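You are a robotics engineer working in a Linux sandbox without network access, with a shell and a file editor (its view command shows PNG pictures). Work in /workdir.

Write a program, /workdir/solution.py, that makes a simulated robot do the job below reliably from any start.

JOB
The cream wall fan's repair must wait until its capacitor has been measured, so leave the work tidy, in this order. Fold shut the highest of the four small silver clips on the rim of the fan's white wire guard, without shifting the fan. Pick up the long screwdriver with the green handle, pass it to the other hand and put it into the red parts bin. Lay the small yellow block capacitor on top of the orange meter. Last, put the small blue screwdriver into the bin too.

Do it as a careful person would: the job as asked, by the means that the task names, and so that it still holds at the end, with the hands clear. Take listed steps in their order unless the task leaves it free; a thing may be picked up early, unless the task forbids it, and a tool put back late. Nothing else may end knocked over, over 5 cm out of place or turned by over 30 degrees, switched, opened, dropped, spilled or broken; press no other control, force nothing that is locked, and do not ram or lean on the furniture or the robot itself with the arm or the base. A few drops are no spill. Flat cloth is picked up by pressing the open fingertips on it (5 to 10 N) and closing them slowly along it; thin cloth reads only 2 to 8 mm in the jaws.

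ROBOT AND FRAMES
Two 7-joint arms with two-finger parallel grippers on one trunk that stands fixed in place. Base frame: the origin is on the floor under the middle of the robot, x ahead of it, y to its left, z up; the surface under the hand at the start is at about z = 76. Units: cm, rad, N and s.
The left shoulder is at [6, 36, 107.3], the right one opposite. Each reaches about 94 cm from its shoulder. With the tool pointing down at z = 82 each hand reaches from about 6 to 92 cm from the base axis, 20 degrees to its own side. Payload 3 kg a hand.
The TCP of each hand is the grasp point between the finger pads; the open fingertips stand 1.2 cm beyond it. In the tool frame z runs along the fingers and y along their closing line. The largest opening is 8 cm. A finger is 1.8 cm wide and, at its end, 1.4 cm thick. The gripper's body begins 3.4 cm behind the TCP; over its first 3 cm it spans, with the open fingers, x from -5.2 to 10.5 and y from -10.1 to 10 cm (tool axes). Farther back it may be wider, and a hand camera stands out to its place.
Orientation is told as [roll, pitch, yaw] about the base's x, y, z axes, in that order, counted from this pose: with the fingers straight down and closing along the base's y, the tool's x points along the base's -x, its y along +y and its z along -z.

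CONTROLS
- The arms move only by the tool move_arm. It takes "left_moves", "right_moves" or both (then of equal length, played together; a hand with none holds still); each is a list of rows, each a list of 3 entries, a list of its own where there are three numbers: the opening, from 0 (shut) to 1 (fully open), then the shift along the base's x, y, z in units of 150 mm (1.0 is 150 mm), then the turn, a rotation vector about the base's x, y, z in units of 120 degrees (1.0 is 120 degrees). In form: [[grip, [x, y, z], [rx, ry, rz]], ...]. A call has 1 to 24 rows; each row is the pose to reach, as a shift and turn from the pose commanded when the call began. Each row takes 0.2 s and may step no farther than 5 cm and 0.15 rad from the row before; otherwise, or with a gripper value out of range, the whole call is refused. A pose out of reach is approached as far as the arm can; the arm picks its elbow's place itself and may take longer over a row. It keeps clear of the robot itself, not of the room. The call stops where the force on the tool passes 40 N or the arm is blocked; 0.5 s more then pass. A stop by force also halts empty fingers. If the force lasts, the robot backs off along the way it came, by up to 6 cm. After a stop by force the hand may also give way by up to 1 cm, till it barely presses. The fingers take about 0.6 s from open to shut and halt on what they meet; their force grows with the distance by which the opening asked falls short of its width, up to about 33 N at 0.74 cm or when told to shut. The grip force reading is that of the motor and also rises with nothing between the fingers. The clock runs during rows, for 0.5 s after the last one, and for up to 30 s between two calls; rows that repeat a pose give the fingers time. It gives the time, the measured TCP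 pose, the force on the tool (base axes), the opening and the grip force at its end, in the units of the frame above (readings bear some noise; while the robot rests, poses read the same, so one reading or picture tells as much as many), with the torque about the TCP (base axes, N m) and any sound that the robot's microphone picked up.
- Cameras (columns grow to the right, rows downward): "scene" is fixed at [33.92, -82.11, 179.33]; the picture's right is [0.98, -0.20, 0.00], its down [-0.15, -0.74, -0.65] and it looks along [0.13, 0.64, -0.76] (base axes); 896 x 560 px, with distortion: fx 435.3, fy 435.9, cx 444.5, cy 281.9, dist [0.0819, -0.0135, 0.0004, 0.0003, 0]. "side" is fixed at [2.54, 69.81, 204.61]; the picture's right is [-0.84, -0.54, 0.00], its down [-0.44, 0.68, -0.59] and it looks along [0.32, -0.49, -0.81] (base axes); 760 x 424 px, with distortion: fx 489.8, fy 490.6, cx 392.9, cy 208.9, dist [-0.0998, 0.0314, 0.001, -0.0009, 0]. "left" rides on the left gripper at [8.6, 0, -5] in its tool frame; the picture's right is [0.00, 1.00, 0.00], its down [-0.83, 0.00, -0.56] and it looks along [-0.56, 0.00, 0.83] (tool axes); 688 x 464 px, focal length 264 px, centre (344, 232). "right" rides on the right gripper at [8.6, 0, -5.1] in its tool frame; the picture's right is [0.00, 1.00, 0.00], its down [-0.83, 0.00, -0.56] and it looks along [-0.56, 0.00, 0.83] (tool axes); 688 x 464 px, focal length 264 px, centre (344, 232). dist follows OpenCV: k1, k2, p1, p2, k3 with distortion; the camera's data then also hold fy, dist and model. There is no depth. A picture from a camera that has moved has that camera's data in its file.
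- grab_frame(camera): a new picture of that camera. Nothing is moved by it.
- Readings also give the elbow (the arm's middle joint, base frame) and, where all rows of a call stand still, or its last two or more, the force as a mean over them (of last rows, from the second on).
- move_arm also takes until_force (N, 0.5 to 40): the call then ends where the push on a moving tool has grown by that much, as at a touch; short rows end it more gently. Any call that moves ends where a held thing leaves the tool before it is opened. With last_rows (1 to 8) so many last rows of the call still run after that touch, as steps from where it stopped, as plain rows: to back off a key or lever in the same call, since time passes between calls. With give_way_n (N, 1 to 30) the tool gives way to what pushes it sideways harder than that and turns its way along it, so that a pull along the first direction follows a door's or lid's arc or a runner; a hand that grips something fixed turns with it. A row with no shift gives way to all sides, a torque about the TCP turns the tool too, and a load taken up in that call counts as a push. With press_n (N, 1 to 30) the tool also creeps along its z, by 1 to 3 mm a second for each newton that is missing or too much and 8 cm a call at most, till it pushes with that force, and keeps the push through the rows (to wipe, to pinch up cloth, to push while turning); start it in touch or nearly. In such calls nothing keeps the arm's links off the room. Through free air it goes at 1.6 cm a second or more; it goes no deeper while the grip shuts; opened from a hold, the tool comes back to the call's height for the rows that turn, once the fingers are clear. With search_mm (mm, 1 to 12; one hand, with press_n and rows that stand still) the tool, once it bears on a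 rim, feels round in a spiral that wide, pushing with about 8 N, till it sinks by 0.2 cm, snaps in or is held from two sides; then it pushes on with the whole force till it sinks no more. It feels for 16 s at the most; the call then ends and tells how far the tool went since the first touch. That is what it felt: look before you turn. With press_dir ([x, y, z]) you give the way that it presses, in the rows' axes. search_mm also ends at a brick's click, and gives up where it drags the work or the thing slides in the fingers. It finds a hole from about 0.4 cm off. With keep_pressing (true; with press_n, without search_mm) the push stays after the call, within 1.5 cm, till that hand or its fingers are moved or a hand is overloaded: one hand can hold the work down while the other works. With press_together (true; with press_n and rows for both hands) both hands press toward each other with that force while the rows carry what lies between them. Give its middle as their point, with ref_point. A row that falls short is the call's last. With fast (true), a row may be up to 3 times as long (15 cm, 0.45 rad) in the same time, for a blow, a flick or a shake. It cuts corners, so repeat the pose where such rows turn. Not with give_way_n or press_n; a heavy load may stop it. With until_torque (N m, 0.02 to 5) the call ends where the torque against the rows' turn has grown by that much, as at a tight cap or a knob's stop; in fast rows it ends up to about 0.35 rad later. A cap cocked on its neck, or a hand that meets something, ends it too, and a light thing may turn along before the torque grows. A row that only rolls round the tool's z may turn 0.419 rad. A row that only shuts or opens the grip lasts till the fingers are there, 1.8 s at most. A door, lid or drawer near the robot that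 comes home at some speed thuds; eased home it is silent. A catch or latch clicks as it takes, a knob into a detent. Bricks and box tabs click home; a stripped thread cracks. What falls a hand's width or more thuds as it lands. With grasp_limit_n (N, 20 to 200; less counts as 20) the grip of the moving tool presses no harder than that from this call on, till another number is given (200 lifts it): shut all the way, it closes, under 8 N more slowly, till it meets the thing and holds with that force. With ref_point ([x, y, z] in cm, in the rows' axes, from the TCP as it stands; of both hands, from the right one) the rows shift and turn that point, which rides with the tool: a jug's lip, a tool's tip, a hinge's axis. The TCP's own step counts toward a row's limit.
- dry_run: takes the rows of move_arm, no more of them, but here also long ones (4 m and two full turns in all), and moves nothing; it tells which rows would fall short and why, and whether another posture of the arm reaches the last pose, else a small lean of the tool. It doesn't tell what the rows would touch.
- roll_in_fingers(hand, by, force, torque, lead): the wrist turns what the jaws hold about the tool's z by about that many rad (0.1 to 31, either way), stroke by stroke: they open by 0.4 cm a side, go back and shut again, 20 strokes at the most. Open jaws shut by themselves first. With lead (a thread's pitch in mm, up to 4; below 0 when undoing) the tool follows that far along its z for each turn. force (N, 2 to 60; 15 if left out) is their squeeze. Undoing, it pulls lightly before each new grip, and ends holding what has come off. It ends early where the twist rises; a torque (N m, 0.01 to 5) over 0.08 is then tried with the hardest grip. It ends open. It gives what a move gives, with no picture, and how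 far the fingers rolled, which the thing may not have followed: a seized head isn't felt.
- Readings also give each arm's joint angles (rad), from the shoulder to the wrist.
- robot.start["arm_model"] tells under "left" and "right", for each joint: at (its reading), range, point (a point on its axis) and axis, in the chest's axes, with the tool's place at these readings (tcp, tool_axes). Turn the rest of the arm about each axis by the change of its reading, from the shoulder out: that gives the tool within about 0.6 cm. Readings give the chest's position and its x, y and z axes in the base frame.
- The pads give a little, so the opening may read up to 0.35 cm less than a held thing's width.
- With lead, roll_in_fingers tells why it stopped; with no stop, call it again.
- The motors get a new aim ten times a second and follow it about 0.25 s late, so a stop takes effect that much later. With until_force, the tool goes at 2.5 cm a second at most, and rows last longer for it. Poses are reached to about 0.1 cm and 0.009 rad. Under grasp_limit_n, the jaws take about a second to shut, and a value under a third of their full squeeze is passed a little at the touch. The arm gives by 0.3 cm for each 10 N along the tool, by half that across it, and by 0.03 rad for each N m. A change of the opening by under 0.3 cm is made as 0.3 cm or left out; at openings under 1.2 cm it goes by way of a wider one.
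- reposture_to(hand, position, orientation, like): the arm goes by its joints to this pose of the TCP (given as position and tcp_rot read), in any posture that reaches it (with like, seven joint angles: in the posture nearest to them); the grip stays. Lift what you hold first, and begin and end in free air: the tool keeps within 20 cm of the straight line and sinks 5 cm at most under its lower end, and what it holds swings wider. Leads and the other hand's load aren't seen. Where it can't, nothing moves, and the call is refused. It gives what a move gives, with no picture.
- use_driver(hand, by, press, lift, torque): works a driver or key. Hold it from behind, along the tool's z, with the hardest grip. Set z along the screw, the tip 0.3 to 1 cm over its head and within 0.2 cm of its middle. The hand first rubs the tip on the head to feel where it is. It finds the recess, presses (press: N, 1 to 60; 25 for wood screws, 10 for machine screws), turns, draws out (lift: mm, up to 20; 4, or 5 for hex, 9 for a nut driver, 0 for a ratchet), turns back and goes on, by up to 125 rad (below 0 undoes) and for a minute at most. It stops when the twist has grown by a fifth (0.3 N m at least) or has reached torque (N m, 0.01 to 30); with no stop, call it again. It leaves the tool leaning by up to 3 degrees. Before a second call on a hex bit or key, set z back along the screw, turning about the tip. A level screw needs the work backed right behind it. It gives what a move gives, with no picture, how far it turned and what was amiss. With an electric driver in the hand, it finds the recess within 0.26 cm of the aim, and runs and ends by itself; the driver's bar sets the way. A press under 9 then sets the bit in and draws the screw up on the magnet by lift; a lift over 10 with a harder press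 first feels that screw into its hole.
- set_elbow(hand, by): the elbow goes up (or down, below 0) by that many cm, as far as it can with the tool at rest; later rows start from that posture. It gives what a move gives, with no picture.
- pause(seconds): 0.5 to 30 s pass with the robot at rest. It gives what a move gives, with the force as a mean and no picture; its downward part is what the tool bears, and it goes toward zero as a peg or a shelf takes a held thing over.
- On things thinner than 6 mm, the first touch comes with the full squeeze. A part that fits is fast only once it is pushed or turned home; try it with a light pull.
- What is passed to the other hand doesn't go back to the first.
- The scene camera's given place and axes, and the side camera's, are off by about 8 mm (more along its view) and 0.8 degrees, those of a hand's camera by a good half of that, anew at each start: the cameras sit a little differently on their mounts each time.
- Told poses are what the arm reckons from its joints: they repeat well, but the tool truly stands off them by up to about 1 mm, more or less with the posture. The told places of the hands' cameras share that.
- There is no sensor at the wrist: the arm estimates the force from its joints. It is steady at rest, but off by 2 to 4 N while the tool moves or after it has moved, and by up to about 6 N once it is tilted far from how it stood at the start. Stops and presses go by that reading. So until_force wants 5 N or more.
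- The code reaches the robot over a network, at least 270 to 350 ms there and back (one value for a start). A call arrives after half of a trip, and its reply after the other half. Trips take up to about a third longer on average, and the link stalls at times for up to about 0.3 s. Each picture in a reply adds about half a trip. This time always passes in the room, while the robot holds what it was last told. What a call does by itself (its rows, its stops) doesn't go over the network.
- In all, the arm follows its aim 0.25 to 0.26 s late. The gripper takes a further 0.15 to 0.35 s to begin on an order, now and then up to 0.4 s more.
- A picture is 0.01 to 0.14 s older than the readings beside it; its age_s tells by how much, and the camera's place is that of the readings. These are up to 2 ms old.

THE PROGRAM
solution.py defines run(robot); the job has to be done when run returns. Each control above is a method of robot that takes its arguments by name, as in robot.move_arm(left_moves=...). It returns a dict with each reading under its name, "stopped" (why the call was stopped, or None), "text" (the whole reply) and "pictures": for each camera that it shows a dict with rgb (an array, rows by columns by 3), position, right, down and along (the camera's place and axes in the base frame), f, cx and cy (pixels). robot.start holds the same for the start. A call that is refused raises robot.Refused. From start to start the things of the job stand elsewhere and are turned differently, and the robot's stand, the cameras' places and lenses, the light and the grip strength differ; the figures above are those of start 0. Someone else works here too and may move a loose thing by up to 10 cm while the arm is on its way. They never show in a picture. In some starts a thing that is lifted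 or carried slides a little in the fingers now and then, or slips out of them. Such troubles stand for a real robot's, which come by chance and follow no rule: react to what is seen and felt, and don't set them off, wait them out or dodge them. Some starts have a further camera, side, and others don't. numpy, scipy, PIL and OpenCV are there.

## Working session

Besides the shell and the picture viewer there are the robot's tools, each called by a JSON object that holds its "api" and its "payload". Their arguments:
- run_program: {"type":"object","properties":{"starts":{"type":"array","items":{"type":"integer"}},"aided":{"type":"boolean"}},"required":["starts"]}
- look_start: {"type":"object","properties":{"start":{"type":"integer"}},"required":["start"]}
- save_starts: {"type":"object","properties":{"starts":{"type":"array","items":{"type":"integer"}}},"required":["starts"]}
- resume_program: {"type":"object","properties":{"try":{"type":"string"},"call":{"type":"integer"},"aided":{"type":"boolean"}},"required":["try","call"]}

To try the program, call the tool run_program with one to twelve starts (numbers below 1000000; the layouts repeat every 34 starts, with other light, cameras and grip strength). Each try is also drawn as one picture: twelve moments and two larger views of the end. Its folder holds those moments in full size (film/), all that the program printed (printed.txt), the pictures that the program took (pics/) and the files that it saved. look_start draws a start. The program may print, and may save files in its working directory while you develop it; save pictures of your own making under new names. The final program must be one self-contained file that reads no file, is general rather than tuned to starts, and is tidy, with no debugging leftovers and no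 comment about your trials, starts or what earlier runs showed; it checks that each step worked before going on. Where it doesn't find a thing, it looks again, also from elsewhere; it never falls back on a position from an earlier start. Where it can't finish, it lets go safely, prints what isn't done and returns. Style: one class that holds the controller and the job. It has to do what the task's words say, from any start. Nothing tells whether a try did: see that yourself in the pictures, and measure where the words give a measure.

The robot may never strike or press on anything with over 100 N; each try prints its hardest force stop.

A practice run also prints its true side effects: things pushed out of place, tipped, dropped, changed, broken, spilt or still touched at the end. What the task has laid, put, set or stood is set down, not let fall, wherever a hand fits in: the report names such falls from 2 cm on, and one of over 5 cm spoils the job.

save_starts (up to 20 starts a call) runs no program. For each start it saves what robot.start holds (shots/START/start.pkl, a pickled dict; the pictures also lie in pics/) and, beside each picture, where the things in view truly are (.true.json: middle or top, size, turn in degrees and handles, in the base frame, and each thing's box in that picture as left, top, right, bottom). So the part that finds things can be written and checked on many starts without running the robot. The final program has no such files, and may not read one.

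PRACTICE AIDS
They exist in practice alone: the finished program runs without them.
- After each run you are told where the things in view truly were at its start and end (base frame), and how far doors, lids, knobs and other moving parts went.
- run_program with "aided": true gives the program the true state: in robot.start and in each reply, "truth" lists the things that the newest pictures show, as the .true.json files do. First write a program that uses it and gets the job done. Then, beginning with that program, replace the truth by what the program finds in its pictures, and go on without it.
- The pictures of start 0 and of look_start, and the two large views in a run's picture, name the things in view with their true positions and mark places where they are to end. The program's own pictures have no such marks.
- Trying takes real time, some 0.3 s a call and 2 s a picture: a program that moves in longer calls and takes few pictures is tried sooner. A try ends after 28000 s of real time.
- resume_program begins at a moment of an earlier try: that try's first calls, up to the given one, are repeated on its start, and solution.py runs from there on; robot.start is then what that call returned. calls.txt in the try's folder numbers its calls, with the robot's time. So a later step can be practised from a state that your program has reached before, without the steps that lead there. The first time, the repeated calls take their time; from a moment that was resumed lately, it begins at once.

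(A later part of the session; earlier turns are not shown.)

```bash
cd /workdir && for s in 1 5 12 14 16 18 29 30; do echo == $s; grep -E "^(LOAD False|PRINT|REFUSED)|BIG|None|thud|meet|short" runs/013_start$s/log.txt | grep -v "LOC fan" | cut -c1-170 | uniq | head -12; grep -E "^STILL" runs/013_start$s/log.txt | awk '{printf "%s %s %s | ", $2,$4,$6}'; echo; done; grep -n "pic" runs/013_start18/log.txt | sed -n 32,38p
```

```text
== 1
PRINT All done.
green 0.95 0.06 | bin 0.77 0.33 | capacitor 0.48 0.15 | meter 0.91 0.17 | blue 0.81 0.11 | bin 0.85 0.45 | 
== 5
REFUSED reposture_to right it found no way there; nothing moved [30.0, -78.0, 124.0]
PRINT All done.
green 0.91 0.07 | bin 0.79 0.29 | capacitor 0.82 0.04 | meter 0.91 0.27 | blue 0.84 0.08 | bin 0.87 0.50 | 
== 12
PRINT All done.
green 0.96 0.05 | bin 0.79 0.30 | capacitor 0.71 0.54 | meter 0.89 0.12 | blue 0.71 0.27 | bin 0.78 0.82 | 
== 14
PRINT All done.
green 0.96 0.06 | bin 0.78 0.41 | capacitor 0.84 0.17 | meter 0.90 0.25 | blue 0.60 0.65 | bin 0.84 0.19 | 
== 16
LOAD False [ 0.2 -5.4 -0.2] -0.97 -0.95 [-0.  -0.  -0.1]
LOAD False [-0.3 -5.5  0.4] -0.82 -0.70 [-0.1 -0.   0.1]
  210 put.travel.carry l [44.2, -6.1, 108.0] F[1, 0, -2] w0.0 q[0.5, -0.0, 0.2, 2.1, 0.7, 0.9, -0.7] stopped in row 23 (left hand): the held thing left the tool; the comm
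PRINT Trying to pass the green screwdriver over and put it in the bin: the green left the left hand.
REFUSED reposture_to right it found no way there; nothing moved [31.69992073481221, 15.561722752488487, 92.03492424049175]
PRINT Trying to lay the capacitor on the meter: the right arm found no way.
STILL blue score -0.05 apart 7.23 err [-1.94, 5.24, 0.0, 5.18] BIG
PRINT Trying to put the blue screwdriver in the bin: the blue is not between the fingers.
PRINT All done.
green 0.94 0.12 | capacitor 0.95 0.05 | meter 0.75 0.17 | blue -0.05 7.23 | blue 0.77 0.10 | bin 0.87 0.43 | 
== 18
LOC blue [33.3, -42.3, 76.0, 277.0] err [-0.09, 0.61, 0.0, 1.03] BIG [(0.89, 33, -42, 277), (0.71, 33, -38, 456)]
STILL blue score 0.80 apart 2.44 err [-0.09, 0.61, 0.0, 1.03] BIG
PRINT Trying to put the blue screwdriver in the bin: the blue is not between the fingers.
LOC blue [33.3, -42.3, 76.0, 277.3] err [-0.08, 0.61, 0.0, 1.29] BIG [(0.88, 33, -42, 277), (0.73, 33, -38, 457)]
STILL blue score 0.79 apart 2.48 err [-0.08, 0.61, 0.0, 1.29] BIG
PRINT Trying to put the blue screwdriver in the bin: the blue is not between the fingers.
LOC blue [33.3, -42.3, 76.0, 276.9] err [-0.1, 0.62, 0.0, 0.93] BIG [(0.89, 33, -42, 277), (0.72, 33, -38, 457)]
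STILL blue score 0.80 apart 2.29 err [-0.1, 0.62, 0.0, 0.93] BIG
PRINT Trying to put the blue screwdriver in the bin: the blue is not between the fingers.
LOC blue [33.3, -42.3, 76.0, 276.8] err [-0.09, 0.65, 0.0, 0.79] BIG [(0.88, 33, -42, 277), (0.72, 33, -38, 456)]
STILL blue score 0.79 apart 2.29 err [-0.09, 0.65, 0.0, 0.79] BIG
PRINT Trying to put the blue screwdriver in the bin: the blue is not between the fingers.
green 0.93 0.05 | bin 0.80 0.18 | capacitor 0.92 0.05 | meter 0.81 0.12 | blue 0.80 2.44 | blue 0.79 2.48 | blue 0.80 2.29 | blue 0.79 2.29 | blue 0.75 2.50 | blue 0.80 2.37 | blue 0.81 2.25 | blue 0.82 2.24 | blue 0.79 2.33 | 
== 29
LOC spare [64.8, 9.9, 76.0, 84.0] err [-0.18, -0.02, 0.0, -6.02] BIG [(0.81, 65, 10, 84), (0.12, 80, -3, 77), (0.09, 82, -1, 88)]
STILL capacitor score 0.00 apart 9.14 err [-7.7, -2.58, 0.0, 4.49] BIG
PRINT Trying to lay the capacitor on the meter: the capacitor is not between the fingers.
PRINT All done.
green 0.93 0.07 | bin 0.75 0.50 | capacitor 0.00 9.14 | capacitor 0.82 0.13 | meter 0.91 0.30 | blue 0.71 0.12 | bin 0.83 0.47 | 
== 30
STILL blue score -0.08 apart 8.30 err [-3.67, -7.32, 0.0, -5.01] BIG
PRINT Trying to put the blue screwdriver in the bin: the blue is not between the fingers.
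PRINT All done.
green 0.94 0.08 | bin 0.78 0.14 | capacitor 0.91 0.04 | meter 0.83 0.34 | blue -0.08 8.30 | blue 0.70 0.13 | bin 0.87 0.40 | 
116:  [pic 25 right find.look_at]
118:  257 pick.park.go_to.travel.swing r [30.0, -78.0, 124.0] F[2, 1, 0] w7.95 q[-1.1, -0.2, 0.0, 1.9, 0.0, 1.5, -1.1] 
119:  261 pick.travel.swing l [25.7, -3.1, 92.1] F[0, 2, -2] w8.01 q[1.0, -0.1, 0.1, 2.6, -0.9, 0.6, -1.1] 
120:  [pic 26 left pick]
122:  264 pick.grip l [25.7, -3.0, 92.1] F[-1, 2, -2] w4.51 q[1.0, -0.1, 0.1, 2.6, -0.9, 0.6, -1.1] 
123:  268 pick.glide l [25.8, -3.1, 82.0] F[-1, 1, 0] w4.51 q[1.1, 0.2, 0.0, 2.6, -1.3, 0.5, -0.7] 
124:  271 pick.glide l [25.7, -3.1, 78.0] F[-2, 1, -1] w4.51 q[1.1, 0.4, 0.0, 2.5, -1.5, 0.5, -0.6] 
```

```bash
cd /workdir && ls && cat mk.sh && wc -l src/*.py && cat src/head.py src/geom.py
```

```text
__pycache__
cal0.pkl
carve.npz
col.py
dv.py
ed.py
fake.py
fan0.pkl
fan1.pkl
fanfit.py
fanview.py
fk.sh
lg.sh
lib0.py
mk.sh
mont.py
o1.txt
o2.txt
offl.py
pics
runs
sfm.py
shots
solution.py
src
src_v1
start0
summ.py
t1.py
t10.py
t11.py
t12.py
t13.py
t14.py
t15.py
t16.py
t17.py
t18.py
t19.py
t2.py
t20.py
t21.py
t22.py
t23.py
t3.py
t4.py
t5.py
t6.py
t7.py
t8.py
t9.py
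tr.py
v
vl.py
vo.py
#!/bin/bash
# usage: mk.sh parts...
cd /workdir; rm -f solution.py; for p in "$@"; do cat src/$p.py >> solution.py; done; python3 -m py_compile solution.py && wc -l solution.py
   97 src/cam.py
   77 src/dev.py
   12 src/exp.py
  219 src/geom.py
   94 src/head.py
  129 src/motion.py
  312 src/steps.py
  182 src/vis.py
    7 src/vis0.py
 1129 total
"""Leave the fan repair tidy: shut the top guard clip, hand the green screwdriver over and put it in
the bin, lay the capacitor on the meter, put the blue screwdriver in the bin.

Lengths are in cm and angles in degrees unless they are joint angles. A place is (x, y, z, yaw): where
a thing's own origin rests and how it is turned. Everything is found with the two hand cameras.
"""
from contextlib import suppress
from itertools import combinations, product
from types import SimpleNamespace

import cv2
import numpy as np
from scipy.optimize import least_squares, minimize
from scipy.spatial.transform import Rotation

X, Y, UP = np.eye(3)
SIDE = {"left": 1, "right": -1}
OTHER = {"left": "right", "right": "left"}
TOOL_DOWN = np.diag([-1.0, 1.0, -1.0])
BENCH = 76.0
CAMERA_IN_TOOL = np.array([8.6, 0.0, -5.05])
PAD_CORNER = np.array([0.9, 0.86, -0.365])
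HOVER = 14.0
PARKING = np.array([30.0, 78.0, 124.0])
MOST_ROWS = 24

# The hand as boxes in the tool frame: (x0, x1, y0, y1, z0, z1).
HAND_BOXES = [(-2, 2, -10.2, 10.2, -11, -3.4), (-5.2, -2.8, -1.8, 1.8, -8.5, -4.6),
              (8.0, 11.0, -1.4, 1.4, -8.3, -5.1), (3, 8, -0.6, 0.6, -10, -8),
              (-4.5, 4.5, -4.5, 4.5, -16, -11), (-3.2, 3.2, -10, 10, -16, -11)]
# Spheres that cover the forearm (back from the wrist, to its side) and the gripper (tool frame).
FOREARM = [(0, 0), (0, 7), (10, 6), (19, 2), (28, 0), (37, 0)]
GRIPPER = [(0, -7, -8), (0, 7, -8), (6, 0, -7), (0, 0, -16)]
LINK_RADIUS = 6.0

# The fan in its own frame, whose origin lies on the bench under the middle of the guard's rim.
RIM_CENTRE = np.array([0.0, 0.0, 17.21])
RIM_RADIUS = 18.93
FAN_AXIS = np.array([0.859, 0.0, 0.512])
CLIP_HINGE = np.array([-7.52, 11.96, 29.69])
CLIP_RADIAL = np.array([-0.397, 0.632, 0.666])
FAN_BODY = [(-6.4, 0, 13.2, 7.5), (-10.3, 0, 10.9, 7.5), (-14.6, 0, 8.4, 7), (-18.5, -1, 7, 6.5),
            (-11, 0, 17, 6), (-15, -1, 13, 6), (-11, -12, 11, 5), (-15.6, -19.8, 5.5, 6), (-12.8, -24.9, 9, 6),
            (-10, -30, 13, 6), (-15.1, -18.9, 12, 6), (-12, -26, 16, 6)]

# The other things as boxes in their own frames. A screwdriver's x runs from its handle to its tip.
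SOLIDS = {"bin": (-7.5, 7.5, -11.75, 11.75, 0, 12.5), "meter": (-5, 5, -9, 9, 0, 4.6),
          "capacitor": (-2.3, 2.3, -1, 1, 0, 1.8), "green": (-9.8, 9.3, -1.25, 1.25, 0, 2.5),
          "blue": (-4.6, 4.5, -0.85, 0.85, 0, 1.7), "spare": (-2.3, 2.3, -1, 1, 0, 1.8)}
FLOORS = {"bin": 0.7, "meter": 3.6, "bench": 0.0}

# The screwdrivers' handles as (x, radius), and the fan's cream parts as pairs of balls (x, y, z, radius).
HANDLES = {"green": [(-9.55, 0.45), (-9.25, 0.9), (-8.5, 1.25), (-4.1, 1.25), (-3.1, 0.9), (-2.3, 0.88),
                     (-1.5, 1.1), (-0.55, 1.05), (-0.35, 0.7)],
           "blue": [(-4.45, 0.4), (-4.2, 0.68), (-3.6, 0.85), (-1.6, 0.87), (-0.8, 0.62), (-0.3, 0.78),
                    (0.35, 0.75), (0.5, 0.5)]}
FAN_SHELL = [[(-11.2, 1.2, 18.5, 4.4), (-18, -1.8, 9.2, 5.5)], [(-11.8, -1.5, 16.8, 5.1), (-15, -3, 6.8, 4.4)],
             [(-7.8, -11.5, 13, 1.9), (-13.8, -15.2, 12, 3.4)], [(-16.5, -11.8, 10.5, 0.9), (-13.5, -28, 17.8, 1.9)]]
# The bin's walls and floor, and the grey and white fields on the meter, as boxes.
BIN_WALLS = [(-7.5, -7.15, -11.75, 11.75, 0, 12.5), (7.15, 7.5, -11.75, 11.75, 0, 12.5),
             (-7.5, 7.5, 10.45, 11.75, 0, 12.5), (-7.5, 7.5, -11.75, 11.75, 0, 6.5)]
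METER_FIELDS = [(-4.6, 4.6, 1.65, 8.65, 3.6, 3.9), (-3.5, 3.5, -0.4, 0.9, 3.6, 3.6), (-3.2, 2.2, -5.4, -0.9, 3.6, 4)]

# A pixel has a thing's colour if all tests are positive. r, g and b are shares of the brightest channel.
COLOURS = {
    "bin": lambda r, g, b, top: [20 * (r - g - 0.15), 25 * (0.26 * (r - b) - (g - b))],
    "meter": lambda r, g, b, top: [12 * (channel - 0.66) for channel in (r, g, b)],
    "capacitor": lambda r, g, b, top: [16 * (g - b - 0.6 * (r - b)), 10 * (g - b - 0.28), 10 * (r - g + 0.08)],
    "green": lambda r, g, b, top: [7 * (g - r - 0.17), 12 * (g - b - 0.06)],
    "blue": lambda r, g, b, top: [9 * (b - r - 0.06), 12 * (b - g + 0.04), 12 * (g - r + 0.01)],
    "fan": lambda r, g, b, top: [(top - 125) / 25, 25 * (g - b - 0.05), 12 * (b - 0.5), 25 * (0.07 - r + g)],
    "spare": lambda r, g, b, top: [12 * (channel - 0.66) for channel in (r, g, b)]}

# The turns by which a thing's outline looks nearly the same.
LOOKALIKE_TURNS = {"bin": [0, 90, 180, 270], "meter": [0, 180], "green": [0, 180], "blue": [0, 180]}

# Ways to take a thing. A side is the hand's yaw on it, the spot along it, the opening and a penalty.
# The first pitch is preferred, and the fingertips stay a gap above the bench.
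GRASPS = {
    "green": dict(sides=[(180, -5.5, 5.5, 0), (180, -6.5, 5.5, 0.4), (180, -7.5, 5.5, 0.8)],
                  pitches=(30, 20, 40, 10), gap=0.35),
    "shaft": dict(sides=[(0, 7.1, 4, 0)], pitches=(33, 42), gap=0.2),
    "capacitor": dict(sides=[(0, 0, 4.5, 0), (180, 0, 4.5, 0), (90, 0, 6.5, 1.5), (270, 0, 6.5, 1.5)],
                      pitches=(0, 15, 30, 45, -15, -30), gap=0.55),
    "blue": dict(sides=[(0, -3.1, 4.6, 0), (180, 3.0, 3.6, 1.2)], pitches=(15, 5, 25, -8, -20), gap=0.2)}

GOALS = {"green": "bin", "capacitor": "meter", "blue": "bin"}
SIGHT = np.array([-0.342, 0.0, 0.94])
SURVEY = [((0.34, 0, -0.94), 0, 46), ((-0.28, -0.2, -0.94), 35, 36), ((0, 0, -1), -20, 44),
          ((0.34, 0, -0.94), -90, 36), ((0, -0.34, -0.94), -165, 36)]
SEARCH = (40, 62, 84), (-45, -18, 9, 36, 63)
# Where the hands may meet: the screwdriver's heading and roll, its x and y, and its height over the bench.
MEETINGS = (-20, 10, 40, 70), (20, 45), range(42, 76, 8), range(-20, 30, 8), (9, 13, 18, 24)
CLIP_SIGHTS = [(0, 0, -1), (0.51, 0, -0.86), (0.92, 0, -0.39), (0.4, -0.63, -0.67)]


def turn(axis, degrees):
    return Rotation.from_rotvec(np.radians(degrees) * np.asarray(axis)).as_matrix()


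def tool_axes(yaw, pitch=0.0, roll=0.0):
    """Fingers down, the camera behind them as seen along yaw; pitch lifts the camera's side."""
    return Rotation.from_euler("ZYX", [yaw, pitch, roll], degrees=True).as_matrix() @ TOOL_DOWN


def placed(place, points):
    """Points of a thing's own frame in the base frame."""
    return np.asarray(points) @ turn(UP, place[3]).T + place[:3]


def box_points(box, spacing):
    """A grid of points on the faces of a box."""
    ticks = [np.linspace(a, b, 1 + int(np.ceil((b - a) / spacing))) for a, b in np.reshape(box, (3, 2))]
    return np.array([p for p in product(*ticks) if any(v in (t[0], t[-1]) for v, t in zip(p, ticks))])


def finger_points(opening):
    """The corners of both fingers in the tool frame, at the tip, the middle and the root."""
    return np.array([[(x, side * (opening / 2 + out), z)
                      for z, thick in ((1.2, 1.4), (-1.0, 1.6), (-3.4, 2.7))
                      for x in (-0.9, 0.9) for out in (0, thick)] for side in (-1, 1)])


def finger_hulls(opening):
    """The fingers and their links as the hand's camera sees them: convex bodies in the tool frame."""
    levels = ((1.3, 1.0, 0, 1.6), (-1.0, 1.0, 0, 2.0), (-3.4, 1.3, 0.2, 3.6), (-5.0, 1.6, 0.2, 5.5))
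    return np.array([[(x, side * (opening / 2 + out), z) for z, half, *outs in levels[k:k + 2]
                      for x in (-half, half) for out in outs] for side in (-1, 1) for k in range(3)])


def coloured_hulls(name):
    """The parts of a thing that have its colour: convex bodies, given by their corners in its own frame."""
    if name in HANDLES:
        spokes = np.array([turn(X, angle) @ Y for angle in range(0, 360, 30)])
        rings = [radius * spokes + (x, 0, SOLIDS[name][5] / 2) for x, radius in HANDLES[name]]
        return np.concatenate([rings[:-1], rings[1:]], axis=1)
    ball = box_points((-1, 1) * 3, 1)
    ball /= np.linalg.norm(ball, axis=1, keepdims=True)
    if name == "fan":
        return np.array([np.vstack([radius * ball + centre for *centre, radius in pair]) for pair in FAN_SHELL])
    if name in ("capacitor", "spare"):
        return np.array([np.vstack([0.4 * ball + p for p in product((-1.5, 1.5), (-0.6, 0.6), (0.4, 1.4))])])
    boxes = BIN_WALLS if name == "bin" else METER_FIELDS
    return np.array([list(product(*np.reshape(box, (3, 2)))) for box in boxes])


def draw(shape, hulls):
    """A picture of convex bodies, given by their corners in pixels: 255 on them and 0 beside them."""
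    canvas = np.zeros(shape, np.uint8)
    for corners in hulls:
        cv2.fillConvexPoly(canvas, cv2.convexHull(np.int32(16 * corners)), 255, cv2.LINE_AA, 4)
    return canvas


def halo(canvas, width):
    """The band round what is drawn."""
    distance = cv2.distanceTransform(np.uint8(canvas < 128), cv2.DIST_L2, 3)
    return (distance > 1) & (distance < 1 + max(width, 1.5))


def descend(cost, start, steps):
    """The nearest minimum of a function, searched with first steps of the given sizes."""
    steps = np.array(steps, float)
    simplex = np.vstack([np.zeros(len(steps)), np.eye(len(steps))])
    found = minimize(lambda change: cost(start + change * steps), simplex[0], method="Nelder-Mead",
                     options=dict(initial_simplex=simplex, xatol=0.03, fatol=np.inf))
    return start + found.x * steps


class Job:
    """The controller of both arms and the job that they do."""

    def __init__(self, robot):
        self.robot = robot
        self.state = robot.start
        self.arms = {hand: self.read_arm(hand) for hand in SIDE}
        self.opening = {hand: min(8.0, self.state[hand + "_grip_width"]) for hand in SIDE}
        self.hand_points = np.vstack([box_points(box, 2.6) for box in HAND_BOXES])
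        self.mount = {hand: np.zeros(6) for hand in SIDE}
        self.tint = {hand: np.ones(3) for hand in SIDE}
        self.places = {}
        self.held = {}
        self.refused = {hand: [] for hand in SIDE}
        self.taker = None
        self.clicked = False

    # ---- kinematics

    def read_arm(self, hand):
        model = self.state["arm_model"][hand]
        chest, origin = np.array(self.state["chest axes"]).T, np.array(self.state["chest position"])
        axes = np.array(model["axis"]) @ chest.T
        axes /= np.linalg.norm(axes, axis=1, keepdims=True)
        low, high = np.array(model["range"]).T
        return SimpleNamespace(
            at=np.array(model["at"]), low=low, high=high, axes=axes,
            points=np.array(model["point"]) @ chest.T + origin, tcp=chest @ model["tcp"] + origin,
            tool=Rotation.from_matrix(chest @ np.array(model["tool_axes"]).T).as_matrix())

    def joints(self, hand):
        return np.array([self.state[hand + "_joint angles"]])

    def pose(self, hand):
        return (np.array(self.state[hand + "_position"]),
                Rotation.from_euler("xyz", self.state[hand + "_tcp_rot"]).as_matrix() @ TOOL_DOWN)

    def chain(self, hand, q):
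        """For each row of joint angles: the TCP, the tool's axes, and the joints' points and axes."""
        arm = self.arms[hand]
        rot, shift = np.tile(np.eye(3), (len(q), 1, 1)), np.zeros((len(q), 3))
        points, axes = np.empty((2, len(q), 7, 3))
        for i, change in enumerate((q - arm.at).T):
            points[:, i], axes[:, i] = rot @ arm.points[i] + shift, rot @ arm.axes[i]
            rot = rot @ Rotation.from_rotvec(np.outer(change, arm.axes[i])).as_matrix()
            shift = points[:, i] - rot @ arm.points[i]
        return rot @ arm.tcp + shift, rot @ arm.tool, points, axes

    def solve(self, hand, p, rot, seed=None):
        """Joint angles for many poses and how strained each posture is (infinitely, if out of reach)."""
        arm = self.arms[hand]
        if seed is None:
            seeds = [np.tile([0, 0.3, 0, 1.7, 0, 1.6, wrist], (len(p), 1)) for wrist in (0.7, -2.3)]
            q, strain = map(np.array, zip(*[self.solve(hand, p, rot, s) for s in seeds]))
            best = strain.argmin(0), np.arange(len(p))
            return q[best], strain[best]
        middle, half = (arm.high + arm.low) / 2, (arm.high - arm.low) / 2
        low, high = arm.low + 0.05, arm.high - 0.05
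        low[3] = 0.5
        q = np.array(seed, float)
        for step in range(40):
            tcp, tool, points, axes = self.chain(hand, q)
            error = np.hstack([(p - tcp) / 30, Rotation.from_matrix(rot @ tool.transpose(0, 2, 1)).as_rotvec()])
            jac_t = np.concatenate([np.cross(axes, tcp[:, None] - points) / 30, axes], axis=2)
            ease = -(((q - middle) / half) ** 9 + q * [0, 0, 0.25, 0, 0.02, 0, 0]) * (step < 30)
            rest = error[..., None] - jac_t.transpose(0, 2, 1) @ ease[..., None]
            change = ease + (jac_t @ np.linalg.solve(jac_t.transpose(0, 2, 1) @ jac_t + 1e-3 * np.eye(6), rest))[..., 0]
            q = np.clip(q + change / np.maximum(1, np.abs(change).max(1, keepdims=True) / 0.4), low, high)
        strain = (((q - middle) / half) ** 8).sum(1) + 0.3 * q[:, 2] ** 2 + 2 * np.maximum(0, 0.9 - q[:, 3])
        return q, np.where(np.linalg.norm(error, axis=1) < 0.004, strain, np.inf)

    # ---- room around the arms

    def distance(self, points, skip=()):
        """How far points are from the nearest known thing."""
        gap = np.full(points.shape[:-1], 50.0)
        for name, place in self.places.items():
            if name in skip:
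                continue
            local = (points - place[:3]) @ turn(UP, place[3])
            if name == "fan":
                for *centre, radius in FAN_BODY:
                    gap = np.minimum(gap, np.linalg.norm(local - centre, axis=-1) - radius)
                depth = (local - RIM_CENTRE) @ FAN_AXIS
                out = np.linalg.norm(local - RIM_CENTRE - depth[..., None] * FAN_AXIS, axis=-1)
                beyond = np.stack([out - RIM_RADIUS + 3, np.abs(depth + 1) - 1], axis=-1)
                gap = np.minimum(gap, np.linalg.norm(np.maximum(beyond, 0), axis=-1) - 3.5)
            else:
                low, high = np.reshape(SOLIDS[name], (3, 2)).T
                beyond = np.maximum(low - local, local - high)
                gap = np.minimum(gap, np.linalg.norm(np.maximum(beyond, 0), axis=-1) + np.minimum(beyond.max(-1), 0))
        return gap

    def arm_spheres(self, hand, q):
        """Centres of the spheres that cover the forearm with the wrist, the gripper, and the rest of the arm."""
        tcp, tool, joints, axes = self.chain(hand, q)
        axes[:, 4] *= np.sign(np.sum(axes[:, 4] * (joints[:, 5] - joints[:, 3]), axis=1, keepdims=True))
        shoulder, across = joints[:, 1:2], 7 * axes[:, 1:2]
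        upper = np.linspace(joints[:, 1], joints[:, 3], 4, axis=1)
        return (joints[:, 5:6] - np.array(FOREARM) @ axes[:, 4:6],
                np.array(GRIPPER) @ tool.transpose(0, 2, 1) + tcp[:, None],
                np.hstack([upper + across, upper - across, shoulder - np.outer((12, 24), UP)]))

    def room(self, hand, q, opening, skip=()):
        """For each posture, the least gap between the arm, its hand or its load and what stands about."""
        tcp, tool, _, _ = self.chain(hand, q)
        tips = finger_points(opening).reshape(-1, 3)
        if hand in self.held:
            load = self.held[hand]
            tips = np.vstack([tips, box_points(SOLIDS[load.name], 4) @ load.axes.T + load.origin])
        points = np.vstack([self.hand_points, tips]) @ tool.transpose(0, 2, 1) + tcp[:, None]
        forearm, gripper, _ = self.arm_spheres(hand, q)
        off_the_bench = len(self.hand_points) if "bench" in skip else None
        gaps = [self.distance(points, skip), points[:, :off_the_bench, 2] - BENCH,
                self.distance(forearm) - LINK_RADIUS, forearm[..., 2] - BENCH - LINK_RADIUS]
        if "arm" not in skip:
            other = np.hstack(self.arm_spheres(OTHER[hand], self.joints(OTHER[hand])))[0]
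            apart = np.linalg.norm(np.hstack([forearm, gripper])[:, :, None] - other, axis=-1)
            gaps.append(apart.min(2) - 2 * LINK_RADIUS - 0.5)
        return np.hstack(gaps).min(1)

    def costs(self, hand, p, rot, opening, skip=(), margin=1.5, entry=HOVER * UP):
        """The postures from which poses are entered, and what speaks against each pose."""
        q, cost = self.solve(hand, p, rot)
        ok = np.isfinite(cost)
        if ok.any():
            room = self.room(hand, q[ok], opening, skip)
            q[ok], strain = self.solve(hand, (p + entry)[ok], rot[ok], q[ok])
            cost[ok] += strain + np.where(room > margin / 8, 6 * np.maximum(0, 1 - room / margin) ** 2, np.inf)
        cost += (np.maximum(0, -SIDE[hand] * p[:, 1] - 10) / 15) ** 2
        for posture in self.refused[hand]:
            cost[np.abs(q - posture).max(1) < 0.25] += 10
        return q, cost

    def choose(self, hand, options, opening, **limits):
        """The best of some poses, each a namespace with p, rot and a penalty; it gets its posture as q."""
        p, rot = np.array([o.p for o in options]), np.array([o.rot for o in options])
        q, cost = self.costs(hand, p, rot, opening, **limits)
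        cost += [o.penalty for o in options] + 0.03 * np.abs(q - self.joints(hand)).max(1)
        best = cost.argmin()
        if not np.isfinite(cost[best]):
            raise RuntimeError(f"the {hand} hand has no clear way there")
        options[best].q, options[best].cost = q[best], cost[best]
        return options[best]
```

```bash
cd /workdir && cat src/motion.py src/cam.py
```

```text
    # ---- motion

    def command(self, control, **arguments):
        """Call a control, keep its readings and notice a load that has left the fingers."""
        self.state = getattr(self.robot, control)(**arguments)
        self.clicked |= "click" in self.state["text"]
        for hand, load in list(self.held.items()):
            if self.state[hand + "_grip_width"] < 0.4 * load.width:
                self.forget_load(hand)
                raise RuntimeError(f"the {load.name} left the {hand} hand")

    def forget_load(self, hand):
        """From now on, expect the load under where the hand had it."""
        load, (p, rot) = self.held.pop(hand), self.pose(hand)
        origin, heading = p + rot @ load.origin, rot @ load.axes[:, 0]
        self.places[load.name] = np.array([*origin[:2], BENCH, np.degrees(np.arctan2(heading[1], heading[0]))])

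    def follow(self, hand, points, rots, **limits):
        """Move through closely spaced poses. Tells whether the hand got to the last one."""
        for first in range(0, len(points), MOST_ROWS):
            rows, (here, axes) = slice(first, first + MOST_ROWS), self.pose(hand)
            shifts = (points[rows] - here) / 15
            twists = Rotation.from_matrix(rots[rows] @ axes.T).as_rotvec() / np.radians(120)
            moves = [[self.opening[hand] / 8, *row] for row in zip(shifts.tolist(), twists.tolist())]
            self.command("move_arm", **{hand + "_moves": moves}, **limits)
            if self.state["stopped"] or not self.is_at(hand, points[rows][-1], rots[rows][-1]):
                return False
        return True

    def is_at(self, hand, p, rot):
        here, axes = self.pose(hand)
        return np.linalg.norm(here - p) < 0.8 and Rotation.from_matrix(rot @ axes.T).magnitude() < 0.04

    def glide(self, hand, p, rot=None, step=2.5, **limits):
        """Move in a straight line. Tells whether the hand got there."""
        here, axes = self.pose(hand)
        twist = np.zeros(3) if rot is None else Rotation.from_matrix(rot @ axes.T).as_rotvec()
        count = 1 + int(max(np.linalg.norm(p - here) / step, np.linalg.norm(twist) / 0.1))
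        shares = np.arange(1, count + 1)[:, None] / count
        return self.follow(hand, here + shares * (p - here), Rotation.from_rotvec(shares * twist).as_matrix() @ axes,
                           **limits)

    def shift(self, hand, by, **manner):
        return self.glide(hand, self.pose(hand)[0] + by, **manner)

    def grip(self, hand, opening):
        """Set the fingers' opening and return the width that they stop at."""
        self.opening[hand] = opening
        self.command("move_arm", **{hand + "_moves": [[opening / 8, [0, 0, 0], [0, 0, 0]]] * 2})
        return self.state[hand + "_grip_width"]

    def swing(self, hand, p, rot, q, splits=2):
        """Move quickly by the joints. A swing that is refused is tried again in two halves."""
        try:
            self.command("reposture_to", hand=hand, position=p.tolist(), like=q.tolist(),
                         orientation=Rotation.from_matrix(rot @ TOOL_DOWN).as_euler("xyz").tolist())
        except self.robot.Refused:
            if not splits:
                return False
            half = (self.joints(hand) + q) / 2
            (half_p,), (half_rot,), _, _ = self.chain(hand, half)
            return (self.swing(hand, half_p, half_rot, half[0], splits - 1)
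                    and self.swing(hand, p, rot, q, splits - 1))
        return not self.state["stopped"]

    def carry(self, hand, way):
        """Move slowly along the poses that some postures give. Tells whether the arm ends in the last posture."""
        tcp, tool, _, _ = self.chain(hand, way)
        turns = Rotation.from_matrix(tool[1:] @ tool[:-1].transpose(0, 2, 1)).magnitude()
        rows = np.append(0, np.cumsum(np.hypot(np.linalg.norm(np.diff(tcp, axis=0), axis=1) / 2.5, turns / 0.1) + 0.01))
        ticks = np.linspace(0, rows[-1], 2 + int(rows[-1]))[1:]
        points, rots, _, _ = self.chain(hand, np.column_stack([np.interp(ticks, rows, angles) for angles in way.T]))
        return self.follow(hand, points, rots) and np.abs(self.joints(hand) - way[-1]).max() < 0.6

    def route(self, hand, p, rot, q):
        """The postures on the lowest roomy way to above a pose, and that way's two ends."""
        here, axes = self.pose(hand)
        least = min(0.0, self.room(hand, self.joints(hand), self.opening[hand])[0] - 0.3)
        routes = []
        for level in BENCH + np.arange(8 if hand in self.held else 14, 60, 3):
            ends = np.array([here, p])
            ends[:, 2] = np.maximum(ends[:, 2], level)
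            angles, strain = self.solve(hand, ends, np.array([axes, rot]), np.vstack([self.joints(hand), q]))
            if not np.isfinite(strain).all():
                continue
            way = np.linspace(*angles, 16)
            if hand in self.held:
                straight, strain = self.solve(hand, np.linspace(*ends, 16), self.chain(hand, way)[1], way)
                if np.isfinite(strain).all() and np.abs(np.diff(straight, axis=0)).max() < 0.5:
                    way = straight
            room = self.room(hand, way[1:-1], self.opening[hand]).min()
            if room > 3:
                return way, ends
            if room > least:
                routes.append((round(room), way, ends))
        return max(routes, key=lambda route: route[0], default=(0, None, None))[1:]

    def travel(self, hand, p, rot, q):
        """Go to a pose, over what stands about. A load is carried slowly and no higher than need be."""
        way, ends = self.route(hand, p, rot, q)
        if way is not None:
            if ends[0, 2] > self.pose(hand)[0][2] + 0.5:
                self.glide(hand, ends[0])
            if (hand in self.held and self.carry(hand, way)) or self.swing(hand, ends[1], rot, way[-1]):
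                if np.linalg.norm(self.pose(hand)[0] - p) > 0.3:
                    self.glide(hand, p, rot)
        if not self.is_at(hand, p, rot):
            self.refused[hand].append(q)
            raise RuntimeError(f"the {hand} arm found no way")

    def go_to(self, hand, p, rot):
        q, strain = self.solve(hand, np.array([p]), np.array([rot]))
        if not np.isfinite(strain[0]):
            raise RuntimeError(f"a pose is out of the {hand} arm's reach")
        self.travel(hand, p, rot, q[0])

    def park(self, hand):
        p = PARKING * (1, SIDE[hand], 1)
        if np.linalg.norm(self.pose(hand)[0] - p) > 2:
            self.go_to(hand, p, tool_axes(0))

    def release(self, hand, way_out):
        """Open the fingers a little and draw the hand back."""
        width = self.held[hand].width
        self.forget_load(hand)
        self.grip(hand, min(8.0, width + 1.6))
        self.shift(hand, 0.3 * way_out, step=1.0)
        self.shift(hand, 0.7 * way_out)

    # ---- the hand cameras

    def snap(self, hand):
        """Take a picture. Its clear pixels are those that the hand's own fingers leave free."""
        picture = self.robot.grab_frame(camera=hand)["pictures"][hand]
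        axes = np.column_stack([picture[key] for key in ("right", "down", "along")])
        view = SimpleNamespace(hand=hand, rgb=cv2.GaussianBlur(np.float32(picture["rgb"]), (0, 0), 0.7),
                               origin=np.array(picture["position"]), axes=Rotation.from_matrix(axes).as_matrix(),
                               focal=picture["f"], centre=np.array([picture["cx"], picture["cy"]]))
        p, rot = self.pose(hand)
        fingers = finger_hulls(self.state[hand + "_grip_width"]) @ rot.T + p
        view.clear = draw(view.rgb.shape[:2], self.project(view, fingers)) == 0
        return view

    def camera(self, view):
        """Where the camera truly was and how it was turned."""
        shift, twist = self.mount[view.hand].reshape(2, 3)
        return view.origin + view.axes @ shift, view.axes @ cv2.Rodrigues(twist)[0]

    def project(self, view, points):
        origin, axes = self.camera(view)
        local = (points - origin) @ axes
        return view.centre + view.focal * local[..., :2] / np.maximum(local[..., 2:], 0.5)

    def cast(self, view, pixels, height):
        """The points at a height that some pixels show."""
        origin, axes = self.camera(view)
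        rays = (pixels - view.centre) / view.focal @ axes[:, :2].T + axes[:, 2]
        return origin + rays * (height - origin[2]) / np.minimum(rays[..., 2:], -0.01)

    def sample(self, view, image, points):
        """An image's values where points show in it, and zero outside of it."""
        pixels = np.float32(self.project(view, points))
        return cv2.remap(np.float32(image), pixels[..., 0], pixels[..., 1], cv2.INTER_LINEAR)

    def match_grain(self, views, middle, reach):
        """Pairs of pixels that show the same spot of the bench, as (view, view, pixel, pixel)."""
        cell, half = 0.08, 14
        ticks = np.arange(-22, 22, cell)
        grid = middle + ticks[:, None] * X + ticks[:, None, None] * Y
        flats, seen = [], []
        for view in views:
            flat = self.sample(view, np.log(view.rgb.sum(2) + 10), grid)
            flats.append(cv2.GaussianBlur(flat, (0, 0), 0.7) - cv2.GaussianBlur(flat, (0, 0), 6))
            seen.append(cv2.erode(np.uint8(self.sample(view, view.clear, grid)), np.ones((41, 41)), borderValue=0))
        pairs = []
        for a, b in combinations(range(len(views)), 2):
            corners = cv2.goodFeaturesToTrack(flats[a], 150, 0.001, half, mask=seen[a] & seen[b], blockSize=7)
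            for u, v in [] if corners is None else corners[:, 0]:
                fits = cv2.matchTemplate(cv2.getRectSubPix(flats[b], (2 * (half + reach) + 1,) * 2, (u, v)),
                                         cv2.getRectSubPix(flats[a], (2 * half + 1,) * 2, (u, v)),
                                         cv2.TM_CCOEFF_NORMED)
                _, best, _, (i, j) = cv2.minMaxLoc(fits)
                if best > 0.75 and 0 < min(i, j) and max(i, j) < 2 * reach:
                    low, high = fits[[j, j - 1], [i - 1, i]], fits[[j, j + 1], [i + 1, i]]
                    shift = np.array([i, j]) - reach + (low - high) / (2 * (low + high - 2 * best) - 1e-9)
                    spot = grid[int(v), int(u)]
                    pairs.append([a, b, *self.project(views[a], spot),
                                  *self.project(views[b], spot + cell * np.append(shift, 0))])
        return np.reshape(pairs, (-1, 6))

    def pad_corners(self, views):
        """The corners where the dark pads meet the pale fingers: their places in the last view, and their pixels."""
        view, (p, rot) = views[-1], self.pose(views[-1].hand)
        shade = np.log(np.mean([each.rgb for each in views], (0, 3)) + 15)
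        edges = np.linspace(0.15, 1, 10)[:, None, None] * [(0, 0, 1.3), (0, -0.75, -0.85)]
        paler = np.array([(0, 0.04, 0), (0, 0.03, -0.026)])
        shifts = np.array([(0, y, z) for y, z in product(np.arange(-1.6, 1.6, 0.025), repeat=2)])
        corners, pixels = [], []
        for side in (-1, 1):
            corner, axes = PAD_CORNER + self.state[view.hand + "_grip_width"] / 2 * Y, (rot * (1, side, 1)).T
            pale, dark = [self.sample(view, shade, (corner + shifts[:, None] + line.reshape(-1, 3)) @ axes + p)
                          for line in (edges + paler, edges - paler)]
            contrast = np.maximum((pale - dark).reshape(len(shifts), -1, 2).mean(1), 0).prod(1)
            corners.append(corner @ axes + p)
            pixels.append(self.project(view, corners[-1] + shifts[contrast.argmax()] @ axes))
        return np.array(corners), np.array(pixels)

    def calibrate(self, hand, views, middle):
        """Find how the camera sits on the hand, from the bench's grain and the fingers, and find its tint."""
        def mismatch(mount):
            self.mount[hand] = mount
            gaps = np.zeros((len(pairs), 3))
            for (index, view), (end, sign) in product(enumerate(views), enumerate((1, -1))):
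                rows = pairs[:, end] == index
                gaps[rows] += sign * self.cast(view, pairs[rows, 2 + 2 * end:4 + 2 * end], BENCH)
            pads = np.tile(0.04 * (self.project(views[-1], corners) - pixels).ravel(), 40)
            return np.concatenate([gaps[:, :2].ravel(), pads, mount * [0.03, 0.03, 0.03, 2, 2, 2]])

        for reach in (18, 5):
            pairs = self.match_grain(views, middle, reach)
            corners, pixels = self.pad_corners(views)
            self.mount[hand] = least_squares(mismatch, self.mount[hand], loss="cauchy", f_scale=0.06).x
        greys = np.vstack([view.rgb[~view.clear] for view in views])
        greys = greys[(greys.min(1) > 0.65 * greys.max(1)) & (greys.min(1) > 60) & (greys.max(1) < 245)]
        self.tint[hand] = np.median(greys / greys[:, 1:2], axis=0) if len(greys) else np.ones(3)
```

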